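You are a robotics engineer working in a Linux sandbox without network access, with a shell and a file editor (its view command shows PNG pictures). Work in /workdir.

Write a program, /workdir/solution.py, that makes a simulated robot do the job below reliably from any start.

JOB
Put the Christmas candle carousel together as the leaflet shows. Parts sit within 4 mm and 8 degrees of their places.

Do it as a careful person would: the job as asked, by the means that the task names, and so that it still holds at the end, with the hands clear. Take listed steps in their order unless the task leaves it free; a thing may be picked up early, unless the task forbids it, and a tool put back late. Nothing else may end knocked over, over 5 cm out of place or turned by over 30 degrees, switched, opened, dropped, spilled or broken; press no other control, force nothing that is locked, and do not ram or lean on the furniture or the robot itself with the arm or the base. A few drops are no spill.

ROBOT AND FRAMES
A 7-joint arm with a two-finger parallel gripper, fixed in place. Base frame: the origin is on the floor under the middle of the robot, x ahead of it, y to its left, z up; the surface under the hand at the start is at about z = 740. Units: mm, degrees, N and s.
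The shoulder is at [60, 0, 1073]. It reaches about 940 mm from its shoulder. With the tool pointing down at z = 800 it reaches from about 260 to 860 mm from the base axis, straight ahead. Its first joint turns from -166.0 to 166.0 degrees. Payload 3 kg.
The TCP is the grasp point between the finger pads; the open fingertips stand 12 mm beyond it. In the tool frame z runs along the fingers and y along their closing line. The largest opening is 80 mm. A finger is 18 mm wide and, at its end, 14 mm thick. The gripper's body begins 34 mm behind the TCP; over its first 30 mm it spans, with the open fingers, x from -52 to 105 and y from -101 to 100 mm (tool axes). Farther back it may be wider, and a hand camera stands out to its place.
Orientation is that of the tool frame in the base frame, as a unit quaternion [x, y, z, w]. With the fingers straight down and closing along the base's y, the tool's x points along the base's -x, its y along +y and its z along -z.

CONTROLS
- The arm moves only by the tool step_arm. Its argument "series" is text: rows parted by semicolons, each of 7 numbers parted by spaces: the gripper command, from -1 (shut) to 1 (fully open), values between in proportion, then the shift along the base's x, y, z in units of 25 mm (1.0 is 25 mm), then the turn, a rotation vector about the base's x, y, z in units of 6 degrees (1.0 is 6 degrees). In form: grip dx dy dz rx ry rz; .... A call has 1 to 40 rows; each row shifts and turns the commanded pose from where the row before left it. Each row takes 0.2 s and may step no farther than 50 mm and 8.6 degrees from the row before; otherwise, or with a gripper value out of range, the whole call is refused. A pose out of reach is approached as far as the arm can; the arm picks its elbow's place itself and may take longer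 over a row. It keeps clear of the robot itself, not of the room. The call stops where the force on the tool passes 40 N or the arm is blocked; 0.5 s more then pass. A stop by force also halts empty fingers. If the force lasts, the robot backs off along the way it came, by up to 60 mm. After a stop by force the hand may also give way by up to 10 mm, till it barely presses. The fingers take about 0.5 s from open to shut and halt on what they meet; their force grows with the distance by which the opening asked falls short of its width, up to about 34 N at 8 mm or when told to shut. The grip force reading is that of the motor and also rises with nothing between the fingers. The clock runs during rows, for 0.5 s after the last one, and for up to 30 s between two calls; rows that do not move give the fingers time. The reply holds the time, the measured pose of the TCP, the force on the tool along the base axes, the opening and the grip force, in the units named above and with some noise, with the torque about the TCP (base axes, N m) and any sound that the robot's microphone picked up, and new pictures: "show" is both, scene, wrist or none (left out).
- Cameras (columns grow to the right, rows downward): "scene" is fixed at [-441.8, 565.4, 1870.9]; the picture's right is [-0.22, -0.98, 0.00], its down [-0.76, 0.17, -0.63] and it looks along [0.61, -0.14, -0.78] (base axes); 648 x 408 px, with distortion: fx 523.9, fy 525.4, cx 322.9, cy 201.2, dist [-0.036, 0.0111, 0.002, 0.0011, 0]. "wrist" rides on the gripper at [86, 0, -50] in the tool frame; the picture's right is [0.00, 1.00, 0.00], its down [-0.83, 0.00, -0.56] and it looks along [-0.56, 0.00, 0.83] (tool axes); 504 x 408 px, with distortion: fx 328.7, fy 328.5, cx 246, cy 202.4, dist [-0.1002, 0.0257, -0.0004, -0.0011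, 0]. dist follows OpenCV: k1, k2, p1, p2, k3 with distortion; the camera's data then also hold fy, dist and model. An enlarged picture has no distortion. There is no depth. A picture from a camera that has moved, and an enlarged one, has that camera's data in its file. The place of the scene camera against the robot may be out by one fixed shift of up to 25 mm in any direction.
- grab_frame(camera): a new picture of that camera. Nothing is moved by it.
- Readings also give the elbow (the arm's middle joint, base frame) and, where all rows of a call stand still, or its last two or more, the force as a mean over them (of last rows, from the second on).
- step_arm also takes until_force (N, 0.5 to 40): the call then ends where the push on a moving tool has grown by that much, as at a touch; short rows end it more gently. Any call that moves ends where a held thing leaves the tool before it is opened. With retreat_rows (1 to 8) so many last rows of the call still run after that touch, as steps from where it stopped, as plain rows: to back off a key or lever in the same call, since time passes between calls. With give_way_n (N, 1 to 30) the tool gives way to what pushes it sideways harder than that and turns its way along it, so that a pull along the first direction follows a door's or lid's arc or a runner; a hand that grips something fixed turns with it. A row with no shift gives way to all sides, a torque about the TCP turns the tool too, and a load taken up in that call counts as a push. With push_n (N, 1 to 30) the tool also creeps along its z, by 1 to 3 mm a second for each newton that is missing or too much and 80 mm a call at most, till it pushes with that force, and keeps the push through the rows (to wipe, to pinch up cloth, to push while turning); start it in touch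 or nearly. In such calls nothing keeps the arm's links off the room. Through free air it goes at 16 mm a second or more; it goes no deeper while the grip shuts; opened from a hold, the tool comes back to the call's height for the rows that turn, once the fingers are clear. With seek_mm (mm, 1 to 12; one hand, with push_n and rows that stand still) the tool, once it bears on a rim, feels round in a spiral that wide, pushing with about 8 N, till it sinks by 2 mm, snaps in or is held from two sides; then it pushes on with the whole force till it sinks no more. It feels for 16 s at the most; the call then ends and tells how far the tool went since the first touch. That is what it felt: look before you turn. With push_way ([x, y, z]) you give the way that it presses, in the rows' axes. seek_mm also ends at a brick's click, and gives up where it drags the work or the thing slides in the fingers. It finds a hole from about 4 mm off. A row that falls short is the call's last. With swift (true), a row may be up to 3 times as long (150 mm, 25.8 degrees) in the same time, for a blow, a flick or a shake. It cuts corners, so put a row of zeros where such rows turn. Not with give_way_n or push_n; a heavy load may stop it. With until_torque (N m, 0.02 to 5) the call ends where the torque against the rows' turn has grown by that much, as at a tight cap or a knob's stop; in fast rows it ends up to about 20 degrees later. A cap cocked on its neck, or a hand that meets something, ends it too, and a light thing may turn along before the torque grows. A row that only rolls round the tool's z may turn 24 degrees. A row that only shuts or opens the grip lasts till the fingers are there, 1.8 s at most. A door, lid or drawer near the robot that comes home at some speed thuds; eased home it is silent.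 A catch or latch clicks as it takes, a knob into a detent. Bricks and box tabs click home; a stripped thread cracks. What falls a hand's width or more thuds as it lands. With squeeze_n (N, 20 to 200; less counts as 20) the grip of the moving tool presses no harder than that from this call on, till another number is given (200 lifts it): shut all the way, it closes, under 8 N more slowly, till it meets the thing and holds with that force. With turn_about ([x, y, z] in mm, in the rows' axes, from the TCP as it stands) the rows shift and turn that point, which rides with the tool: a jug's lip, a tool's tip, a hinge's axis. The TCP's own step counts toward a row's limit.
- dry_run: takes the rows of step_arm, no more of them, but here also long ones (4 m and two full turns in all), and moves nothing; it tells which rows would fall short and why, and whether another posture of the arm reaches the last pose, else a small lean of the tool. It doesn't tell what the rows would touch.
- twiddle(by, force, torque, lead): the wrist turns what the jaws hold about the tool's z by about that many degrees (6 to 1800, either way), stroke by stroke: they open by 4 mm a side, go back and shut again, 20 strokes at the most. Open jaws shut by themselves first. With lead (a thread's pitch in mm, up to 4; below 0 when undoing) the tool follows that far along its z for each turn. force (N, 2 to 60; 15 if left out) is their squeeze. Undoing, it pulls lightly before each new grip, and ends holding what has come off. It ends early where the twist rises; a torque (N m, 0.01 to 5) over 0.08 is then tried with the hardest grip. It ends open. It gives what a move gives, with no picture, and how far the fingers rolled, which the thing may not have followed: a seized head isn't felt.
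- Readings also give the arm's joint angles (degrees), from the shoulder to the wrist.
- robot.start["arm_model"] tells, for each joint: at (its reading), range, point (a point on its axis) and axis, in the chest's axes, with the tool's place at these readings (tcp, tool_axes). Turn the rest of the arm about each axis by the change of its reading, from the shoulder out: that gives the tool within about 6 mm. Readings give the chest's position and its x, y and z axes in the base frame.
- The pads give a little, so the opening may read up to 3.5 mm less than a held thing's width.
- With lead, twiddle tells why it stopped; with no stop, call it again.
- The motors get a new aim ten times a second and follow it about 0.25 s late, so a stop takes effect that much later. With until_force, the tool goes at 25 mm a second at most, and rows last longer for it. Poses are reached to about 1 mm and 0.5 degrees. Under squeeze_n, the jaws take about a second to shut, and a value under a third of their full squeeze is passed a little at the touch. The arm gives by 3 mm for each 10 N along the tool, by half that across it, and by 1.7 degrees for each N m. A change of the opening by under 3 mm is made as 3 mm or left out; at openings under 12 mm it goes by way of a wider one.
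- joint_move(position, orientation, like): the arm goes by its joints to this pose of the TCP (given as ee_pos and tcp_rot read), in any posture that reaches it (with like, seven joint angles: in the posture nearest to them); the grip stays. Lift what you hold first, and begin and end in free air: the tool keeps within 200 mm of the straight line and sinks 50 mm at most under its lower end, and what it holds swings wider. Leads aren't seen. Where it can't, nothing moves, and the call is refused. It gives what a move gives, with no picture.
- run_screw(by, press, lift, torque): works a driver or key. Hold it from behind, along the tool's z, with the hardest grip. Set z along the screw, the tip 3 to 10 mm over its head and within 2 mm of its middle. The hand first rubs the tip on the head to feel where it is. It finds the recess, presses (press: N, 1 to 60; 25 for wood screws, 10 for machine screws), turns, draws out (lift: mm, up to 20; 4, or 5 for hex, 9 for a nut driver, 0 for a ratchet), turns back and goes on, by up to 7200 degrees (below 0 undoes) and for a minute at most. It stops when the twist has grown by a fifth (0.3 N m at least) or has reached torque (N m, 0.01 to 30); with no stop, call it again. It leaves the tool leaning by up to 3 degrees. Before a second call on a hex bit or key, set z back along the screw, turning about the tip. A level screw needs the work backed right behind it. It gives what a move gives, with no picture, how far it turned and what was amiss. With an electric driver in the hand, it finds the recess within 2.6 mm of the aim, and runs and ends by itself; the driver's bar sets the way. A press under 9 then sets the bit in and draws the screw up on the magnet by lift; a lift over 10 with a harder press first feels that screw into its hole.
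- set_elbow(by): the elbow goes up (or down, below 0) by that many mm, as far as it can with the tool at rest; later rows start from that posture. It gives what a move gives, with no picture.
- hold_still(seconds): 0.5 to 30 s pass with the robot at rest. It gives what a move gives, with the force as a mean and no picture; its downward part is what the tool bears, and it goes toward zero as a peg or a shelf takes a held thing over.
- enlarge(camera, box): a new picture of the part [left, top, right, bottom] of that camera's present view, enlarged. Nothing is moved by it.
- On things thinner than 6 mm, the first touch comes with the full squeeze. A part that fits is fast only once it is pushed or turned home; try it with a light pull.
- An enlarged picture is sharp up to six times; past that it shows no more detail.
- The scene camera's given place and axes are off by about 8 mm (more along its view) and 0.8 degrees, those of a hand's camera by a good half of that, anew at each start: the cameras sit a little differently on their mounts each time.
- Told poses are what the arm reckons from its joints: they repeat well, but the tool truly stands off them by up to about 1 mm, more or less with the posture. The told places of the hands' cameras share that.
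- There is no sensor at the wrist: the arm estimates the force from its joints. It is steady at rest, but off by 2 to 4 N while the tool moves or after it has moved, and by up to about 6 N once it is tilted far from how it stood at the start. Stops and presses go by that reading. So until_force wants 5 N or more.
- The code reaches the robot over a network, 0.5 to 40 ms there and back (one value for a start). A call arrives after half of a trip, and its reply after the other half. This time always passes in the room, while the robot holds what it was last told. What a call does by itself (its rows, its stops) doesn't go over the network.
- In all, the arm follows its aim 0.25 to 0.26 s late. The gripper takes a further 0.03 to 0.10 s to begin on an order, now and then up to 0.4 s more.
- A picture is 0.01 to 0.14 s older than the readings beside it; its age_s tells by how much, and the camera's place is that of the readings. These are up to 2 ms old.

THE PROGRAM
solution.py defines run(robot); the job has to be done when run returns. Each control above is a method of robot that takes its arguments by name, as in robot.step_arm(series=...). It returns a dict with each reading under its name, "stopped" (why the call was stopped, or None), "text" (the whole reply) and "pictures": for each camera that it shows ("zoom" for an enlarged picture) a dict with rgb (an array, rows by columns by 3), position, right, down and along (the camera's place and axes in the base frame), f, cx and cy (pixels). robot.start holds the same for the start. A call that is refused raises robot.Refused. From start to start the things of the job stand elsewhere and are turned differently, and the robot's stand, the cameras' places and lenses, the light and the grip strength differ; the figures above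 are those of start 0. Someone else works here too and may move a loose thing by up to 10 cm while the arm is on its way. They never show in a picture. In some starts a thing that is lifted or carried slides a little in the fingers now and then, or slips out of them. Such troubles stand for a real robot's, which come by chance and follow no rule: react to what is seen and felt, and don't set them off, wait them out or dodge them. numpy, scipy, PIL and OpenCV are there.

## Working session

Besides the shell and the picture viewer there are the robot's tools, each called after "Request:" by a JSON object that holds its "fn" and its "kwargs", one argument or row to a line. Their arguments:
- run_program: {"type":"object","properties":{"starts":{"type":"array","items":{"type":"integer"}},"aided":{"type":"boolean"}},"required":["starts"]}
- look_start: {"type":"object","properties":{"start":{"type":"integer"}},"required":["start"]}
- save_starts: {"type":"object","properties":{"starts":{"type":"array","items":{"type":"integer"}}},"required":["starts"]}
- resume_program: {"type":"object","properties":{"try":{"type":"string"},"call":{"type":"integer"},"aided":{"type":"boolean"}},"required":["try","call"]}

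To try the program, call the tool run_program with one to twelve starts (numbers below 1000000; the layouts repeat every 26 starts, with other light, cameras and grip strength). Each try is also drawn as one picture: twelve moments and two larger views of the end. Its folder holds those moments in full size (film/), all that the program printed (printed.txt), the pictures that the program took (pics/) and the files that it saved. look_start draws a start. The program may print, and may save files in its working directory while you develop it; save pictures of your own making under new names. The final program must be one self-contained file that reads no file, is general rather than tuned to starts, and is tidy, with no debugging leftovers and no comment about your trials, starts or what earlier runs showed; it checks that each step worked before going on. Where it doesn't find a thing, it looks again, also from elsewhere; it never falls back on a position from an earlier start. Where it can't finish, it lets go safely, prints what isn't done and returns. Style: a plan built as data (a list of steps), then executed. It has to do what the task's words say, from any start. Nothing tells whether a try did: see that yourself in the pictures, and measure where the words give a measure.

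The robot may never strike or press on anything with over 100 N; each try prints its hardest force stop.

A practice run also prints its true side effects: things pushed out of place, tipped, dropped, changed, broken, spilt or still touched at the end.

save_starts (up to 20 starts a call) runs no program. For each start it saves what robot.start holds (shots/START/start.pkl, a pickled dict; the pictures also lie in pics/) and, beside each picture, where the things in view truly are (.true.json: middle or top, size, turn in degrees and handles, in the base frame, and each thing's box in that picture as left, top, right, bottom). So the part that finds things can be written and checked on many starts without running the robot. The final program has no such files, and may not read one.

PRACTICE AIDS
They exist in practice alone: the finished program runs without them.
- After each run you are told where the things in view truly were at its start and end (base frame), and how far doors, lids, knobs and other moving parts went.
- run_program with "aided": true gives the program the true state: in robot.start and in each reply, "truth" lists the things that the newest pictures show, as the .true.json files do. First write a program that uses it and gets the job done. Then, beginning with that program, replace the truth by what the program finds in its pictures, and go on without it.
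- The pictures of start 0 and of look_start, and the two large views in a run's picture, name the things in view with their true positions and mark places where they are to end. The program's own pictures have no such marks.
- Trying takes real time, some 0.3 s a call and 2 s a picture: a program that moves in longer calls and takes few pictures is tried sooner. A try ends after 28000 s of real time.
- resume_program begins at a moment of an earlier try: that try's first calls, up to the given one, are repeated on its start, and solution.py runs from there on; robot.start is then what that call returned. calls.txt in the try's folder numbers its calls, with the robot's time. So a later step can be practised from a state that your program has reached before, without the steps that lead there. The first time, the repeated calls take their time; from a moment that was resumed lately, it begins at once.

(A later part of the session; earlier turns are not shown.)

Request:
{"fn": "run_program", "kwargs": {
  "starts": [112,113,114,115,116,117,118,119,120,121,122,123]
}}

```text
start 112: the program ran to its end; ended at 795 s after 613 calls; force stops 0; side effects: none; picture: runs/028_start112/film.png
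truly, at the start (base frame, mm): carousel base middle [356.0, 348.0, 768.0], turned -138.0 degrees; carousel turntable middle [291.0, 714.0, 813.0], turned -24.0 degrees; wooden tree middle [381.0, 557.0, 769.0], turned 153.0 degrees; wooden tree middle [151.0, 803.0, 769.0], turned 80.0 degrees; wooden snowman middle [694.0, 379.0, 764.0], turned 25.0 degrees; carousel post middle [105.0, 646.0, 811.0], turned -52.0 degrees; carousel candle middle [175.0, 559.0, 781.0], turned -52.0 degrees; carousel post middle [140.0, 603.0, 811.0], turned -52.0 degrees; carousel candle middle [209.0, 516.0, 781.0], turned -52.0 degrees; carousel bridge middle [82.0, 504.0, 746.0], turned -32.0 degrees; fan hub middle [472.0, 172.0, 762.0], turned -169.0 degrees; fan vane middle [774.0, 316.0, 752.0], turned -50.0 degrees; fan vane middle [576.0, 274.0, 764.0], turned 44.0 degrees; fan vane middle [532.0, 81.0, 751.0], turned -8.0 degrees; fan vane middle [583.0, 501.0, 752.0], turned -12.0 degrees; fan vane middle [806.0, 123.0, 751.0], turned -86.0 degrees
truly, at the end (base frame, mm): carousel base middle [356.0, 348.0, 768.0], turned -138.0 degrees; carousel turntable middle [356.0, 348.0, 837.0], turned -79.0 degrees; wooden tree middle [388.0, 337.0, 801.0], turned 119.0 degrees; wooden tree middle [350.0, 381.0, 801.0], turned -59.0 degrees; wooden snowman middle [330.0, 326.0, 796.0], turned -172.0 degrees; carousel post middle [302.0, 298.0, 813.0], turned -77.0 degrees; carousel candle middle [409.0, 291.0, 799.0], turned -31.0 degrees; carousel post middle [411.0, 398.0, 813.0], turned -62.0 degrees; carousel candle middle [304.0, 405.0, 799.0], turned -31.0 degrees; carousel bridge middle [356.0, 348.0, 857.0], turned -137.0 degrees; fan hub middle [356.0, 348.0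, 907.0], turned -134.0 degrees; fan vane middle [372.0, 291.0, 904.0], turned -74.0 degrees; fan vane middle [397.0, 390.0, 904.0], turned 46.0 degrees; fan vane middle [340.0, 405.0, 904.0], turned 106.0 degrees; fan vane middle [299.0, 363.0, 904.0], turned 165.0 degrees; fan vane middle [413.0, 333.0, 904.0], turned -15.0 degrees
 613 END cpu 150.42 wall 2562.93 | ['The carousel is put together.'] | drops: [] | troubles 0

start 113: the program ran to its end; ended at 1046 s after 751 calls; force stops 0; side effects: none; picture: runs/028_start113/film.png
truly, at the start (base frame, mm): carousel base middle [538.0, 385.0, 768.0], turned 136.0 degrees; carousel turntable middle [449.0, 554.0, 813.0], turned -50.0 degrees; wooden tree middle [392.0, 685.0, 769.0], turned 175.0 degrees; wooden tree middle [165.0, 681.0, 769.0], turned -81.0 degrees; wooden snowman middle [898.0, 279.0, 764.0], turned 76.0 degrees; carousel post middle [273.0, 583.0, 811.0], turned -44.0 degrees; carousel candle middle [352.0, 505.0, 781.0], turned -44.0 degrees; carousel post middle [313.0, 544.0, 811.0], turned -44.0 degrees; carousel candle middle [392.0, 467.0, 781.0], turned -44.0 degrees; carousel bridge middle [215.0, 472.0, 746.0], turned -19.0 degrees; fan hub middle [468.0, 218.0, 762.0], turned 170.0 degrees; fan vane middle [760.0, 285.0, 752.0], turned 15.0 degrees; fan vane middle [848.0, 190.0, 751.0], turned 127.0 degrees; fan vane middle [568.0, 98.0, 752.0], turned -74.0 degrees; fan vane middle [768.0, -66.0, 752.0], turned 85.0 degrees; fan vane middle [590.0, 187.0, 752.0], turned 128.0 degrees
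truly, at the end (base frame, mm): carousel base middle [538.0, 385.0, 768.0], turned 136.0 degrees; carousel turntable middle [538.0, 385.0, 837.0], turned -104.0 degrees; wooden tree middle [505.0, 375.0, 801.0], turned -34.0 degrees; wooden tree middle [545.0, 418.0, 801.0], turned -125.0 degrees; wooden snowman middle [562.0, 362.0, 796.0], turned -148.0 degrees; carousel post middle [591.0, 334.0, 813.0], turned -119.0 degrees; carousel candle middle [591.0, 441.0, 799.0], turned -13.0 degrees; carousel post middle [484.0, 436.0, 813.0], turned -103.0 degrees; carousel candle middle [483.0, 328.0, 799.0], turned -88.0 degrees; carousel bridge middle [537.0, 385.0, 857.0], turned 137.0 degrees; fan hub middle [538.0, 385.0, 907.0], turned -160.0 degrees; fan vane middle [593.0, 405.0, 904.0], turned 20.0 degrees; fan vane middle [583.0, 347.0, 904.0], turned -40.0 degrees; fan vane middle [528.0, 327.0, 904.0], turned -100.0 degrees; fan vane middle [483.0, 365.0, 904.0], turned -160.0 degrees; fan vane middle [493.0, 423.0, 904.0], turned 140.0 degrees
 751 END cpu 271.94 wall 3465.49 | ['The carousel is put together.'] | drops: [] | troubles 2

start 114: the program ran to its end; ended at 1110 s after 756 calls; force stops 0; side effects: none; picture: runs/028_start114/film.png
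truly, at the start (base frame, mm): carousel base middle [556.0, 449.0, 768.0], turned -47.0 degrees; carousel turntable middle [449.0, 729.0, 813.0], turned 48.0 degrees; wooden tree middle [503.0, 658.0, 769.0], turned -22.0 degrees; wooden tree middle [256.0, 457.0, 769.0], turned 51.0 degrees; wooden snowman middle [606.0, 274.0, 764.0], turned -124.0 degrees; carousel post middle [242.0, 628.0, 811.0], turned -32.0 degrees; carousel candle middle [336.0, 569.0, 781.0], turned -32.0 degrees; carousel post middle [289.0, 598.0, 811.0], turned -32.0 degrees; carousel candle middle [382.0, 539.0, 781.0], turned -32.0 degrees; carousel bridge middle [354.0, 374.0, 746.0], turned 148.0 degrees; fan hub middle [747.0, 399.0, 762.0], turned -42.0 degrees; fan vane middle [698.0, 125.0, 752.0], turned 2.0 degrees; fan vane middle [755.0, 263.0, 764.0], turned 56.0 degrees; fan vane middle [912.0, 81.0, 758.0], turned 65.0 degrees; fan vane middle [484.0, 269.0, 751.0], turned -41.0 degrees; fan vane middle [849.0, 330.0, 752.0], turned -2.0 degrees
truly, at the end (base frame, mm): carousel base middle [556.0, 449.0, 768.0], turned -46.0 degrees; carousel turntable middle [556.0, 448.0, 837.0], turned 14.0 degrees; wooden tree middle [523.0, 440.0, 801.0], turned -23.0 degrees; wooden tree middle [565.0, 481.0, 801.0], turned 94.0 degrees; wooden snowman middle [579.0, 424.0, 796.0], turned -171.0 degrees; carousel post middle [505.0, 502.0, 813.0], turned -16.0 degrees; carousel candle middle [612.0, 502.0, 799.0], turned -15.0 degrees; carousel post middle [606.0, 395.0, 813.0], turned -92.0 degrees; carousel candle middle [499.0, 395.0, 799.0], turned -76.0 degrees; carousel bridge middle [556.0, 449.0, 857.0], turned -47.0 degrees; fan hub middle [556.0, 449.0, 907.0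], turned -45.0 degrees; fan vane middle [514.0, 490.0, 905.0], turned 135.0 degrees; fan vane middle [612.0, 464.0, 904.0], turned 15.0 degrees; fan vane middle [571.0, 505.0, 904.0], turned 75.0 degrees; fan vane middle [499.0, 433.0, 904.0], turned -165.0 degrees; fan vane middle [541.0, 391.0, 904.0], turned -105.0 degrees
 756 END cpu 366.30 wall 3658.68 | ['The carousel is put together.'] | drops: [] | troubles 4

start 115: the program ran to its end; ended at 1115 s after 753 calls; force stops 0; side effects: none; picture: runs/028_start115/film.png
truly, at the start (base frame, mm): carousel base middle [407.0, 418.0, 768.0], turned -45.0 degrees; carousel turntable middle [297.0, 629.0, 813.0], turned -59.0 degrees; wooden tree middle [550.0, 502.0, 769.0], turned 177.0 degrees; wooden tree middle [471.0, 575.0, 769.0], turned 3.0 degrees; wooden snowman middle [814.0, 277.0, 764.0], turned -58.0 degrees; carousel post middle [92.0, 626.0, 811.0], turned -33.0 degrees; carousel candle middle [185.0, 565.0, 781.0], turned -33.0 degrees; carousel post middle [138.0, 596.0, 811.0], turned -33.0 degrees; carousel candle middle [231.0, 535.0, 781.0], turned -33.0 degrees; carousel bridge middle [336.0, 792.0, 746.0], turned -46.0 degrees; fan hub middle [434.0, 184.0, 762.0], turned 52.0 degrees; fan vane middle [275.0, 309.0, 751.0], turned -121.0 degrees; fan vane middle [633.0, 398.0, 751.0], turned 14.0 degrees; fan vane middle [718.0, 323.0, 752.0], turned -97.0 degrees; fan vane middle [843.0, 103.0, 752.0], turned 54.0 degrees; fan vane middle [640.0, 44.0, 752.0], turned -63.0 degrees
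truly, at the end (base frame, mm): carousel base middle [407.0, 418.0, 768.0], turned -45.0 degrees; carousel turntable middle [407.0, 417.0, 837.0], turned -105.0 degrees; wooden tree middle [415.0, 450.0, 801.0], turned 176.0 degrees; wooden tree middle [374.0, 409.0, 801.0], turned 108.0 degrees; wooden snowman middle [431.0, 393.0, 796.0], turned 153.0 degrees; carousel post middle [354.0, 470.0, 813.0], turned -30.0 degrees; carousel candle middle [461.0, 473.0, 799.0], turned 48.0 degrees; carousel post middle [459.0, 365.0, 813.0], turned -120.0 degrees; carousel candle middle [351.0, 362.0, 799.0], turned -73.0 degrees; carousel bridge middle [406.0, 417.0, 857.0], turned 135.0 degrees; fan hub middle [407.0, 417.0, 907.0], turned 74.0 degrees; fan vane middle [464.0, 431.0, 904.0], turned 14.0 degrees; fan vane middle [423.0, 474.0, 904.0], turned 74.0 degrees; fan vane middle [366.0, 460.0, 904.0], turned 134.0 degrees; fan vane middle [349.0, 403.0, 904.0], turned -166.0 degrees; fan vane middle [448.0, 375.0, 906.0], turned -46.0 degrees
 753 END cpu 302.51 wall 3471.42 | ['The carousel is put together.'] | drops: [] | troubles 2

start 116: the program ran to its end; ended at 999 s after 717 calls; force stops 0; side effects: none; picture: runs/028_start116/film.png
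truly, at the start (base frame, mm): carousel base middle [534.0, 357.0, 768.0], turned -46.0 degrees; carousel turntable middle [485.0, 602.0, 813.0], turned -120.0 degrees; wooden tree middle [573.0, 698.0, 769.0], turned 24.0 degrees; wooden tree middle [623.0, 577.0, 769.0], turned -6.0 degrees; wooden snowman middle [474.0, 213.0, 764.0], turned 150.0 degrees; carousel post middle [254.0, 587.0, 811.0], turned -41.0 degrees; carousel candle middle [338.0, 513.0, 781.0], turned -41.0 degrees; carousel post middle [296.0, 550.0, 811.0], turned -41.0 degrees; carousel candle middle [379.0, 477.0, 781.0], turned -41.0 degrees; carousel bridge middle [236.0, 460.0, 746.0], turned -64.0 degrees; fan hub middle [806.0, 290.0, 762.0], turned 125.0 degrees; fan vane middle [771.0, -57.0, 751.0], turned -14.0 degrees; fan vane middle [689.0, 442.0, 752.0], turned -124.0 degrees; fan vane middle [927.0, 182.0, 752.0], turned -77.0 degrees; fan vane middle [786.0, 158.0, 764.0], turned 40.0 degrees; fan vane middle [654.0, 29.0, 752.0], turned 127.0 degrees
truly, at the end (base frame, mm): carousel base middle [534.0, 356.0, 768.0], turned -46.0 degrees; carousel turntable middle [534.0, 356.0, 837.0], turned -106.0 degrees; wooden tree middle [501.0, 348.0, 801.0], turned -52.0 degrees; wooden tree middle [543.0, 389.0, 801.0], turned -157.0 degrees; wooden snowman middle [558.0, 331.0, 796.0], turned 102.0 degrees; carousel post middle [585.0, 303.0, 813.0], turned -121.0 degrees; carousel candle middle [590.0, 411.0, 799.0], turned -14.0 degrees; carousel post middle [482.0, 410.0, 813.0], turned -16.0 degrees; carousel candle middle [477.0, 302.0, 799.0], turned -89.0 degrees; carousel bridge middle [534.0, 356.0, 857.0], turned -46.0 degrees; fan hub middle [534.0, 356.0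, 907.0], turned 136.0 degrees; fan vane middle [492.0, 397.0, 904.0], turned 136.0 degrees; fan vane middle [548.0, 413.0, 904.0], turned 76.0 degrees; fan vane middle [577.0, 315.0, 907.0], turned -44.0 degrees; fan vane middle [591.0, 372.0, 904.0], turned 16.0 degrees; fan vane middle [519.0, 299.0, 904.0], turned -104.0 degrees
 717 END cpu 236.51 wall 3319.04 | ['The carousel is put together.'] | drops: [] | troubles 2

start 117: the program ran to its end; ended at 930 s after 669 calls; force stops 1, the hardest at 40 N; side effects: none; picture: runs/028_start117/film.png
truly, at the start (base frame, mm): carousel base middle [430.0, 386.0, 768.0], turned -46.0 degrees; carousel turntable middle [337.0, 581.0, 813.0], turned -73.0 degrees; wooden tree middle [230.0, 681.0, 769.0], turned 68.0 degrees; wooden tree middle [311.0, 753.0, 769.0], turned -123.0 degrees; wooden snowman middle [474.0, 1.0, 764.0], turned -129.0 degrees; carousel post middle [130.0, 562.0, 811.0], turned -47.0 degrees; carousel candle middle [205.0, 481.0, 781.0], turned -47.0 degrees; carousel post middle [167.0, 522.0, 811.0], turned -47.0 degrees; carousel candle middle [243.0, 440.0, 781.0], turned -47.0 degrees; carousel bridge middle [139.0, 405.0, 746.0], turned 113.0 degrees; fan hub middle [526.0, 56.0, 762.0], turned -180.0 degrees; fan vane middle [264.0, 276.0, 751.0], turned -20.0 degrees; fan vane middle [585.0, 233.0, 764.0], turned 45.0 degrees; fan vane middle [472.0, 137.0, 752.0], turned 57.0 degrees; fan vane middle [835.0, 27.0, 752.0], turned 2.0 degrees; fan vane middle [824.0, 164.0, 751.0], turned 56.0 degrees
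truly, at the end (base frame, mm): carousel base middle [430.0, 386.0, 768.0], turned -46.0 degrees; carousel turntable middle [430.0, 386.0, 837.0], turned -104.0 degrees; wooden tree middle [439.0, 419.0, 801.0], turned 39.0 degrees; wooden tree middle [398.0, 377.0, 801.0], turned -137.0 degrees; wooden snowman middle [455.0, 363.0, 796.0], turned -144.0 degrees; carousel post middle [378.0, 439.0, 813.0], turned -46.0 degrees; carousel candle middle [486.0, 440.0, 799.0], turned 46.0 degrees; carousel post middle [482.0, 333.0, 813.0], turned -121.0 degrees; carousel candle middle [375.0, 332.0, 799.0], turned -75.0 degrees; carousel bridge middle [430.0, 386.0, 857.0], turned 134.0 degrees; fan hub middle [430.0, 386.0, 907.0], turned -164.0 degrees; fan vane middle [387.0, 427.0, 904.0], turned 136.0 degrees; fan vane middle [487.0, 403.0, 904.0], turned 17.0 degrees; fan vane middle [473.0, 345.0, 905.0], turned -44.0 degrees; fan vane middle [374.0, 369.0, 904.0], turned -164.0 degrees; fan vane middle [445.0, 444.0, 905.0], turned 77.0 degrees
 669 END cpu 230.98 wall 3150.26 | ['The carousel is put together.'] | drops: [] | troubles 1

start 118: the program ran to its end; ended at 947 s after 667 calls; force stops 0; side effects: none; picture: runs/028_start118/film.png
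truly, at the start (base frame, mm): carousel base middle [413.0, 469.0, 768.0], turned -128.0 degrees; carousel turntable middle [360.0, 697.0, 813.0], turned 29.0 degrees; wooden tree middle [54.0, 571.0, 769.0], turned -47.0 degrees; wooden tree middle [253.0, 736.0, 769.0], turned -44.0 degrees; wooden snowman middle [508.0, 242.0, 764.0], turned -141.0 degrees; carousel post middle [80.0, 689.0, 811.0], turned -46.0 degrees; carousel candle middle [157.0, 610.0, 781.0], turned -46.0 degrees; carousel post middle [118.0, 650.0, 811.0], turned -46.0 degrees; carousel candle middle [196.0, 570.0, 781.0], turned -46.0 degrees; carousel bridge middle [183.0, 460.0, 746.0], turned 148.0 degrees; fan hub middle [439.0, 147.0, 762.0], turned 67.0 degrees; fan vane middle [694.0, 408.0, 752.0], turned -141.0 degrees; fan vane middle [506.0, 614.0, 752.0], turned 120.0 degrees; fan vane middle [645.0, 479.0, 751.0], turned -37.0 degrees; fan vane middle [755.0, 344.0, 752.0], turned -98.0 degrees; fan vane middle [662.0, 104.0, 752.0], turned -15.0 degrees
truly, at the end (base frame, mm): carousel base middle [412.0, 468.0, 768.0], turned -128.0 degrees; carousel turntable middle [413.0, 468.0, 837.0], turned 55.0 degrees; wooden tree middle [398.0, 499.0, 801.0], turned -38.0 degrees; wooden tree middle [394.0, 441.0, 801.0], turned 130.0 degrees; carousel post middle [367.0, 410.0, 813.0], turned -83.0 degrees; carousel candle middle [474.0, 421.0, 799.0], turned -21.0 degrees; carousel post middle [457.0, 527.0, 813.0], turned -53.0 degrees; carousel candle middle [351.0, 516.0, 799.0], turned -22.0 degrees; carousel bridge middle [412.0, 468.0, 857.0], turned 52.0 degrees; fan hub middle [413.0, 469.0, 907.0], turned 112.0 degrees; fan vane middle [354.0, 477.0, 904.0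], turned 172.0 degrees; fan vane middle [376.0, 422.0, 904.0], turned -128.0 degrees; fan vane middle [391.0, 523.0, 904.0], turned 112.0 degrees; fan vane middle [471.0, 460.0, 904.0], turned -8.0 degrees; fan vane middle [449.0, 515.0, 904.0], turned 52.0 degrees; fan vane middle [435.0, 414.0, 904.0], turned -68.0 degrees
 667 END cpu 242.73 wall 3118.08 | ['The carousel is put together.'] | drops: [] | troubles 0

start 119: the program ran to its end; ended at 1017 s after 710 calls; force stops 0; side effects: none; picture: runs/028_start119/film.png
truly, at the start (base frame, mm): carousel base middle [430.0, 396.0, 768.0], turned -45.0 degrees; carousel turntable middle [352.0, 614.0, 813.0], turned 88.0 degrees; wooden tree middle [219.0, 803.0, 769.0], turned -26.0 degrees; wooden tree middle [234.0, 694.0, 769.0], turned 31.0 degrees; wooden snowman middle [467.0, 223.0, 764.0], turned 154.0 degrees; carousel post middle [144.0, 636.0, 811.0], turned -48.0 degrees; carousel candle middle [218.0, 553.0, 781.0], turned -48.0 degrees; carousel post middle [181.0, 595.0, 811.0], turned -48.0 degrees; carousel candle middle [255.0, 512.0, 781.0], turned -48.0 degrees; carousel bridge middle [96.0, 485.0, 746.0], turned -34.0 degrees; fan hub middle [573.0, 10.0, 762.0], turned -135.0 degrees; fan vane middle [665.0, 306.0, 751.0], turned 37.0 degrees; fan vane middle [848.0, 301.0, 752.0], turned -48.0 degrees; fan vane middle [540.0, 517.0, 752.0], turned 129.0 degrees; fan vane middle [519.0, 118.0, 752.0], turned -57.0 degrees; fan vane middle [833.0, 124.0, 752.0], turned 90.0 degrees
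truly, at the end (base frame, mm): carousel base middle [430.0, 396.0, 768.0], turned -45.0 degrees; carousel turntable middle [430.0, 395.0, 837.0], turned 16.0 degrees; wooden tree middle [397.0, 386.0, 801.0], turned -84.0 degrees; wooden tree middle [438.0, 429.0, 801.0], turned -13.0 degrees; wooden snowman middle [455.0, 372.0, 796.0], turned 109.0 degrees; carousel post middle [377.0, 448.0, 813.0], turned -45.0 degrees; carousel candle middle [484.0, 451.0, 799.0], turned 47.0 degrees; carousel post middle [482.0, 343.0, 813.0], turned -120.0 degrees; carousel candle middle [375.0, 340.0, 799.0], turned -73.0 degrees; carousel bridge middle [430.0, 395.0, 857.0], turned -45.0 degrees; fan hub middle [430.0, 396.0, 907.0], turned -101.0 degrees; fan vane middle [418.0, 338.0, 904.0], turned -101.0 degrees; fan vane middle [374.0, 377.0, 904.0], turned -161.0 degrees; fan vane middle [442.0, 454.0, 908.0], turned 79.0 degrees; fan vane middle [486.0, 414.0, 904.0], turned 19.0 degrees; fan vane middle [386.0, 435.0, 904.0], turned 139.0 degrees
 710 END cpu 270.31 wall 3311.37 | ['The carousel is put together.'] | drops: [] | troubles 0

start 120: the program ran to its end; ended at 1015 s after 714 calls; force stops 0; side effects: none; picture: runs/028_start120/film.png
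truly, at the start (base frame, mm): carousel base middle [476.0, 396.0, 768.0], turned -46.0 degrees; carousel turntable middle [386.0, 688.0, 813.0], turned -133.0 degrees; wooden tree middle [504.0, 567.0, 769.0], turned 164.0 degrees; wooden tree middle [249.0, 767.0, 769.0], turned 129.0 degrees; wooden snowman middle [671.0, 415.0, 764.0], turned 22.0 degrees; carousel post middle [192.0, 655.0, 811.0], turned -28.0 degrees; carousel candle middle [290.0, 602.0, 781.0], turned -28.0 degrees; carousel post middle [240.0, 629.0, 811.0], turned -28.0 degrees; carousel candle middle [338.0, 576.0, 781.0], turned -28.0 degrees; carousel bridge middle [294.0, 358.0, 746.0], turned 131.0 degrees; fan hub middle [515.0, 188.0, 762.0], turned -148.0 degrees; fan vane middle [767.0, 354.0, 751.0], turned -158.0 degrees; fan vane middle [775.0, 33.0, 751.0], turned 131.0 degrees; fan vane middle [589.0, 28.0, 752.0], turned -55.0 degrees; fan vane middle [837.0, 219.0, 751.0], turned -84.0 degrees; fan vane middle [655.0, 125.0, 752.0], turned -19.0 degrees
truly, at the end (base frame, mm): carousel base middle [476.0, 394.0, 768.0], turned -45.0 degrees; carousel turntable middle [476.0, 394.0, 837.0], turned -104.0 degrees; wooden tree middle [484.0, 427.0, 801.0], turned 165.0 degrees; wooden tree middle [444.0, 384.0, 801.0], turned -49.0 degrees; wooden snowman middle [501.0, 370.0, 796.0], turned -22.0 degrees; carousel post middle [424.0, 446.0, 813.0], turned -15.0 degrees; carousel post middle [528.0, 341.0, 813.0], turned -91.0 degrees; carousel candle middle [420.0, 339.0, 799.0], turned -72.0 degrees; carousel bridge middle [476.0, 393.0, 857.0], turned 135.0 degrees; fan hub middle [476.0, 394.0, 907.0], turned -104.0 degrees; fan vane middle [462.0, 337.0, 904.0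], turned -104.0 degrees; fan vane middle [533.0, 410.0, 904.0], turned 16.0 degrees; fan vane middle [519.0, 353.0, 904.0], turned -44.0 degrees; fan vane middle [491.0, 451.0, 904.0], turned 76.0 degrees; fan vane middle [434.0, 434.0, 904.0], turned 136.0 degrees; fan vane middle [420.0, 377.0, 904.0], turned -164.0 degrees
 714 END cpu 271.01 wall 3385.54 | ['The carousel is put together.'] | drops: [] | troubles 1

start 121: the program ran to its end; ended at 1040 s after 710 calls; force stops 1, the hardest at 40 N; side effects: none; picture: runs/028_start121/film.png
truly, at the start (base frame, mm): carousel base middle [405.0, 275.0, 768.0], turned -142.0 degrees; carousel turntable middle [239.0, 750.0, 813.0], turned 162.0 degrees; wooden tree middle [324.0, 625.0, 769.0], turned -145.0 degrees; wooden tree middle [167.0, 628.0, 769.0], turned -173.0 degrees; wooden snowman middle [780.0, 166.0, 764.0], turned -124.0 degrees; carousel post middle [207.0, 548.0, 811.0], turned -50.0 degrees; carousel candle middle [279.0, 463.0, 781.0], turned -50.0 degrees; carousel post middle [243.0, 506.0, 811.0], turned -50.0 degrees; carousel candle middle [314.0, 421.0, 781.0], turned -50.0 degrees; carousel bridge middle [196.0, 390.0, 746.0], turned -34.0 degrees; fan hub middle [692.0, -25.0, 762.0], turned 84.0 degrees; fan vane middle [762.0, 276.0, 752.0], turned 58.0 degrees; fan vane middle [628.0, 385.0, 751.0], turned 72.0 degrees; fan vane middle [650.0, 258.0, 751.0], turned -61.0 degrees; fan vane middle [587.0, 77.0, 752.0], turned 95.0 degrees; fan vane middle [472.0, 125.0, 752.0], turned -142.0 degrees
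truly, at the end (base frame, mm): carousel base middle [405.0, 275.0, 768.0], turned -142.0 degrees; carousel turntable middle [405.0, 275.0, 837.0], turned 159.0 degrees; wooden tree middle [379.0, 254.0, 801.0], turned -31.0 degrees; wooden tree middle [399.0, 309.0, 801.0], turned 166.0 degrees; wooden snowman middle [437.0, 263.0, 796.0], turned 171.0 degrees; carousel post middle [347.0, 229.0, 813.0], turned -82.0 degrees; carousel post middle [463.0, 321.0, 813.0], turned -52.0 degrees; carousel candle middle [453.0, 214.0, 799.0], turned -125.0 degrees; carousel bridge middle [404.0, 275.0, 857.0], turned -142.0 degrees; fan hub middle [405.0, 275.0, 907.0], turned 98.0 degrees; fan vane middle [350.0, 297.0, 904.0], turned 158.0 degrees; fan vane middle [359.0, 239.0, 904.0], turned -142.0 degrees; fan vane middle [451.0, 312.0, 904.0], turned 38.0 degrees; fan vane middle [413.0, 217.0, 904.0], turned -82.0 degrees; fan vane middle [460.0, 254.0, 905.0], turned -22.0 degrees; fan vane middle [396.0, 334.0, 904.0], turned 98.0 degrees
 710 END cpu 305.23 wall 3403.67 | ['The carousel is put together.'] | drops: [] | troubles 1

start 122: the program ran to its end; ended at 877 s after 640 calls; force stops 0; side effects: none; picture: runs/028_start122/film.png
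truly, at the start (base frame, mm): carousel base middle [486.0, 328.0, 768.0], turned -40.0 degrees; carousel turntable middle [369.0, 596.0, 813.0], turned 146.0 degrees; wooden tree middle [265.0, 623.0, 769.0], turned -154.0 degrees; wooden tree middle [327.0, 714.0, 769.0], turned 16.0 degrees; wooden snowman middle [697.0, 322.0, 764.0], turned 116.0 degrees; carousel post middle [198.0, 533.0, 811.0], turned -36.0 degrees; carousel candle middle [288.0, 468.0, 781.0], turned -36.0 degrees; carousel post middle [242.0, 501.0, 811.0], turned -36.0 degrees; carousel candle middle [332.0, 435.0, 781.0], turned -36.0 degrees; carousel bridge middle [181.0, 443.0, 746.0], turned -52.0 degrees; fan hub middle [322.0, 266.0, 762.0], turned -131.0 degrees; fan vane middle [533.0, 46.0, 752.0], turned 96.0 degrees; fan vane middle [690.0, 41.0, 752.0], turned 133.0 degrees; fan vane middle [429.0, 147.0, 752.0], turned 157.0 degrees; fan vane middle [651.0, -73.0, 751.0], turned -65.0 degrees; fan vane middle [852.0, 6.0, 752.0], turned 58.0 degrees
truly, at the end (base frame, mm): carousel base middle [486.0, 328.0, 768.0], turned -40.0 degrees; carousel turntable middle [486.0, 329.0, 837.0], turned 140.0 degrees; wooden tree middle [492.0, 362.0, 801.0], turned 165.0 degrees; wooden tree middle [454.0, 317.0, 801.0], turned 170.0 degrees; wooden snowman middle [512.0, 306.0, 796.0], turned 75.0 degrees; carousel post middle [542.0, 280.0, 813.0], turned -116.0 degrees; carousel candle middle [536.0, 388.0, 799.0], turned -8.0 degrees; carousel post middle [429.0, 377.0, 813.0], turned -100.0 degrees; carousel candle middle [435.0, 269.0, 799.0], turned -85.0 degrees; carousel bridge middle [486.0, 328.0, 857.0], turned -40.0 degrees; fan hub middle [486.0, 329.0, 907.0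], turned -158.0 degrees; fan vane middle [478.0, 270.0, 904.0], turned -98.0 degrees; fan vane middle [532.0, 292.0, 904.0], turned -38.0 degrees; fan vane middle [540.0, 351.0, 904.0], turned 22.0 degrees; fan vane middle [439.0, 365.0, 907.0], turned 142.0 degrees; fan vane middle [431.0, 306.0, 904.0], turned -158.0 degrees
 640 END cpu 220.80 wall 2928.65 | ['The carousel is put together.'] | drops: [] | troubles 0

start 123: the program ran to its end; ended at 1146 s after 812 calls; force stops 0; side effects: none; picture: runs/028_start123/film.png
truly, at the start (base frame, mm): carousel base middle [419.0, 483.0, 768.0], turned -42.0 degrees; carousel turntable middle [190.0, 813.0, 813.0], turned -131.0 degrees; wooden tree middle [293.0, 653.0, 769.0], turned -109.0 degrees; wooden tree middle [342.0, 716.0, 769.0], turned -8.0 degrees; wooden snowman middle [456.0, 188.0, 764.0], turned 159.0 degrees; carousel post middle [114.0, 665.0, 811.0], turned -43.0 degrees; carousel candle middle [195.0, 590.0, 781.0], turned -43.0 degrees; carousel post middle [154.0, 628.0, 811.0], turned -43.0 degrees; carousel candle middle [236.0, 553.0, 781.0], turned -43.0 degrees; carousel bridge middle [99.0, 559.0, 746.0], turned 134.0 degrees; fan hub middle [240.0, 415.0, 762.0], turned 179.0 degrees; fan vane middle [554.0, 384.0, 764.0], turned 45.0 degrees; fan vane middle [731.0, 274.0, 751.0], turned 130.0 degrees; fan vane middle [736.0, 432.0, 751.0], turned -56.0 degrees; fan vane middle [571.0, 162.0, 751.0], turned -22.0 degrees; fan vane middle [390.0, 262.0, 751.0], turned 157.0 degrees
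truly, at the end (base frame, mm): carousel base middle [419.0, 483.0, 768.0], turned -42.0 degrees; carousel turntable middle [419.0, 483.0, 837.0], turned -103.0 degrees; wooden tree middle [426.0, 516.0, 801.0], turned -76.0 degrees; wooden tree middle [387.0, 473.0, 801.0], turned 84.0 degrees; wooden snowman middle [444.0, 460.0, 796.0], turned 119.0 degrees; carousel post middle [474.0, 433.0, 813.0], turned -133.0 degrees; carousel candle middle [471.0, 540.0, 799.0], turned 51.0 degrees; carousel post middle [364.0, 533.0, 813.0], turned -28.0 degrees; carousel candle middle [366.0, 426.0, 799.0], turned -70.0 degrees; carousel bridge middle [419.0, 482.0, 857.0], turned 138.0 degrees; fan hub middle [419.0, 482.0, 907.0], turned 140.0 degrees; fan vane middle [408.0, 424.0, 904.0], turned -100.0 degrees; fan vane middle [374.0, 521.0, 904.0], turned 140.0 degrees; fan vane middle [363.0, 462.0, 904.0], turned -160.0 degrees; fan vane middle [429.0, 541.0, 908.0], turned 80.0 degrees; fan vane middle [464.0, 444.0, 904.0], turned -40.0 degrees
 812 END cpu 278.60 wall 3897.97 | ['The carousel is put together.'] | drops: [] | troubles 3
```

```bash
cd /workdir/dev; mkdir -p old6; cp p*.py hook.py old6/; for s in 113 114 115 116 117 120 121 123; do echo -n "== $s"; ./tr 028_start$s 12 | cut -c1-90; done; for s in 119 123 116 122; do echo == $s; grep -E "sight vane|sight hub|inserted| seat" ../runs/028_start$s/log.txt | tail -9 | uniq | cut -c1-100; done
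```

```text
== 113
  55 STOP step_arm stopped in row 1: the held thing left the tool; the commanded pose is n
 299 the bridge could not be gripped
 594 unload (850.9 40.1 755.1|127.8 0.0 -28.0)
 599 something has been moved
 604 REFUSED joint_move it found no way there; nothing moved
 634 unload (850.9 40.1 755.1|127.8 0.0 -28.0)
 635 REFUSED joint_move it found no way there; nothing moved
== 114
 453 something has been moved
 516 STOP joint_move the held thing left the tool; the commanded pose is now the measured 
 517 the vane slipped out of the fingers
 540 REFUSED joint_move it found no way there; nothing moved
 571 the vane is not where it was
 657 something has been moved
== 115
 106 STOP step_arm stopped in row 1: the held thing left the tool; the commanded pose is n
 208 something has been moved x2
== 116
 100 something has been moved x2
== 117
  55 STOP step_arm stopped in row 1: the force on the tool passed its limit at 40 N (the r
 393 something has been moved
 563 unload (729.9 96.4 755.1|-131.7 0.0 -28.0)
== 120
 424 something has been moved
== 121
  73 STOP step_arm stopped in row 1: the force on the tool passed its limit at 40 N (the r
 418 something has been moved
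== 123
 344 STOP step_arm stopped in row 2: the held thing left the tool; the commanded pose is n
 345 the bridge slipped out of the fingers
 513 STOP step_arm stopped in row 3: the held thing left the tool; the commanded pose is n
 514 the vane slipped out of the fingers
 597 something has been moved
== 119
 690   sight hub (429.6 396.1 884.6|18.2 -0.7 1.8) 0.67 1272
 693   sight vane (434.2 416.6 926.8|78.3 -1.8 0.4) 0.78 70
 693   sight hub (429.6 396.0 884.6|18.3 -0.6 2.0) 0.65 1168
 695   inserted 0.29 [0 0] [-0.5 -0.9  0.9] (435.4 416.0 936.3|-103.5 2.4 178.4)
 700   sight hub (429.4 395.6 884.6|18.3 0.3 -0.3) 0.70 1209
 700   sight vane (434.2 417.0 902.6|78.5 2.1 0.6) 0.61 188
 700   seat 0.74 1.77
== 123
 792   sight hub (417.7 484.1 885.8|19.6 -0.8 1.4) 0.73 1318
 795   sight vane (421.9 504.8 928.4|79.7 -1.9 -0.3) 0.79 75
 795   sight hub (418.1 484.2 885.8|19.5 -0.8 1.4) 0.70 1259
 797   inserted -0.05 [0 0] [0.7 1.2 3.7] (423.4 505.0 936.0|-101.6 1.4 178.6)
 802   sight hub (418.0 483.0 885.7|19.4 0.1 -0.2) 0.76 1233
 802   sight vane (421.8 504.4 903.7|79.6 1.7 1.9) 0.61 179
 802   seat 0.48 2.37
== 116
 697   sight hub (533.2 356.1 884.7|15.9 0.5 1.8) 0.63 1348
 700   sight vane (539.0 376.1 927.2|76.5 -1.0 1.3) 0.82 80
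 700   sight hub (533.2 356.2 884.7|15.6 -0.1 2.1) 0.60 1225
 702   inserted 0.12 [0 0] [ 0.1 -0.3 -0.8] (539.8 375.7 936.0|-105.0 1.9 177.7)
 707   sight hub (533.3 355.5 884.7|15.8 0.4 -0.1) 0.65 1302
 707   sight vane (538.6 376.3 902.4|75.7 2.7 0.1) 0.85 185
 707   seat 0.11 2.40
== 122
 614   sight vane (807.2 64.3 816.4|-131.0 0.2 -28.4) 0.78 190
 620   sight vane (503.9 337.8 952.8|22.0 -2.0 0.9) 0.66 189
 623   sight vane (504.4 336.4 928.1|21.8 -1.9 -0.4) 0.72 190
 625   inserted 0.03 [0 0] [-0.8 -0.2  0.8] (505.3 336.7 936.7|22.0 10.0 179.1)
 630   sight hub (484.8 328.9 884.8|22.0 0.3 0.5) 0.67 1187
 630   sight vane (504.8 337.6 903.0|21.7 2.9 -0.3) 0.63 173
 630   seat 0.98 2.74
```

```bash
cd /workdir; ls; ls dev; wc -l dev/p*.py
```

```text
dev
pics
runs
shots
solution.py
start0
ba.py
build.py
c_fit.py
c_test.py
cal1.pkl
col.py
d1.txt
d2.txt
dry.py
e1.py
ed.py
f_test.py
g0.py
hook.py
ins.py
k_test.py
lay.py
lg
lib.py
m_base.py
m_hand.py
m_parts.py
mont.py
mounts.pkl
old1
old2
old3
old4
old5
old6
p0_head.py
p1_shapes.py
p2_see.py
p3_arm.py
p4_world.py
p5_plan.py
p6_job.py
p_test.py
pin.py
pl.py
r_fit.py
reg.py
rest.py
s_t.py
slips.py
sol_020.py
st.py
sup.py
t.py
t1.py
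t2.py
t3.py
t4.py
t5.py
t6.py
t7.py
t8.py
t9.py
tr
v_fit.py
v_fit2.py
v_items.pkl
v_t3.py
v_test.py
w0.pkl
w10.pkl
w12.pkl
w17.pkl
w22.pkl
w24.pkl
w3.pkl
w5.pkl
x0.py
   92 dev/p0_head.py
  152 dev/p1_shapes.py
  175 dev/p2_see.py
  139 dev/p3_arm.py
  454 dev/p4_world.py
  359 dev/p5_plan.py
  473 dev/p6_job.py
   27 dev/p_test.py
   15 dev/pin.py
   14 dev/pl.py
 1900 total
```

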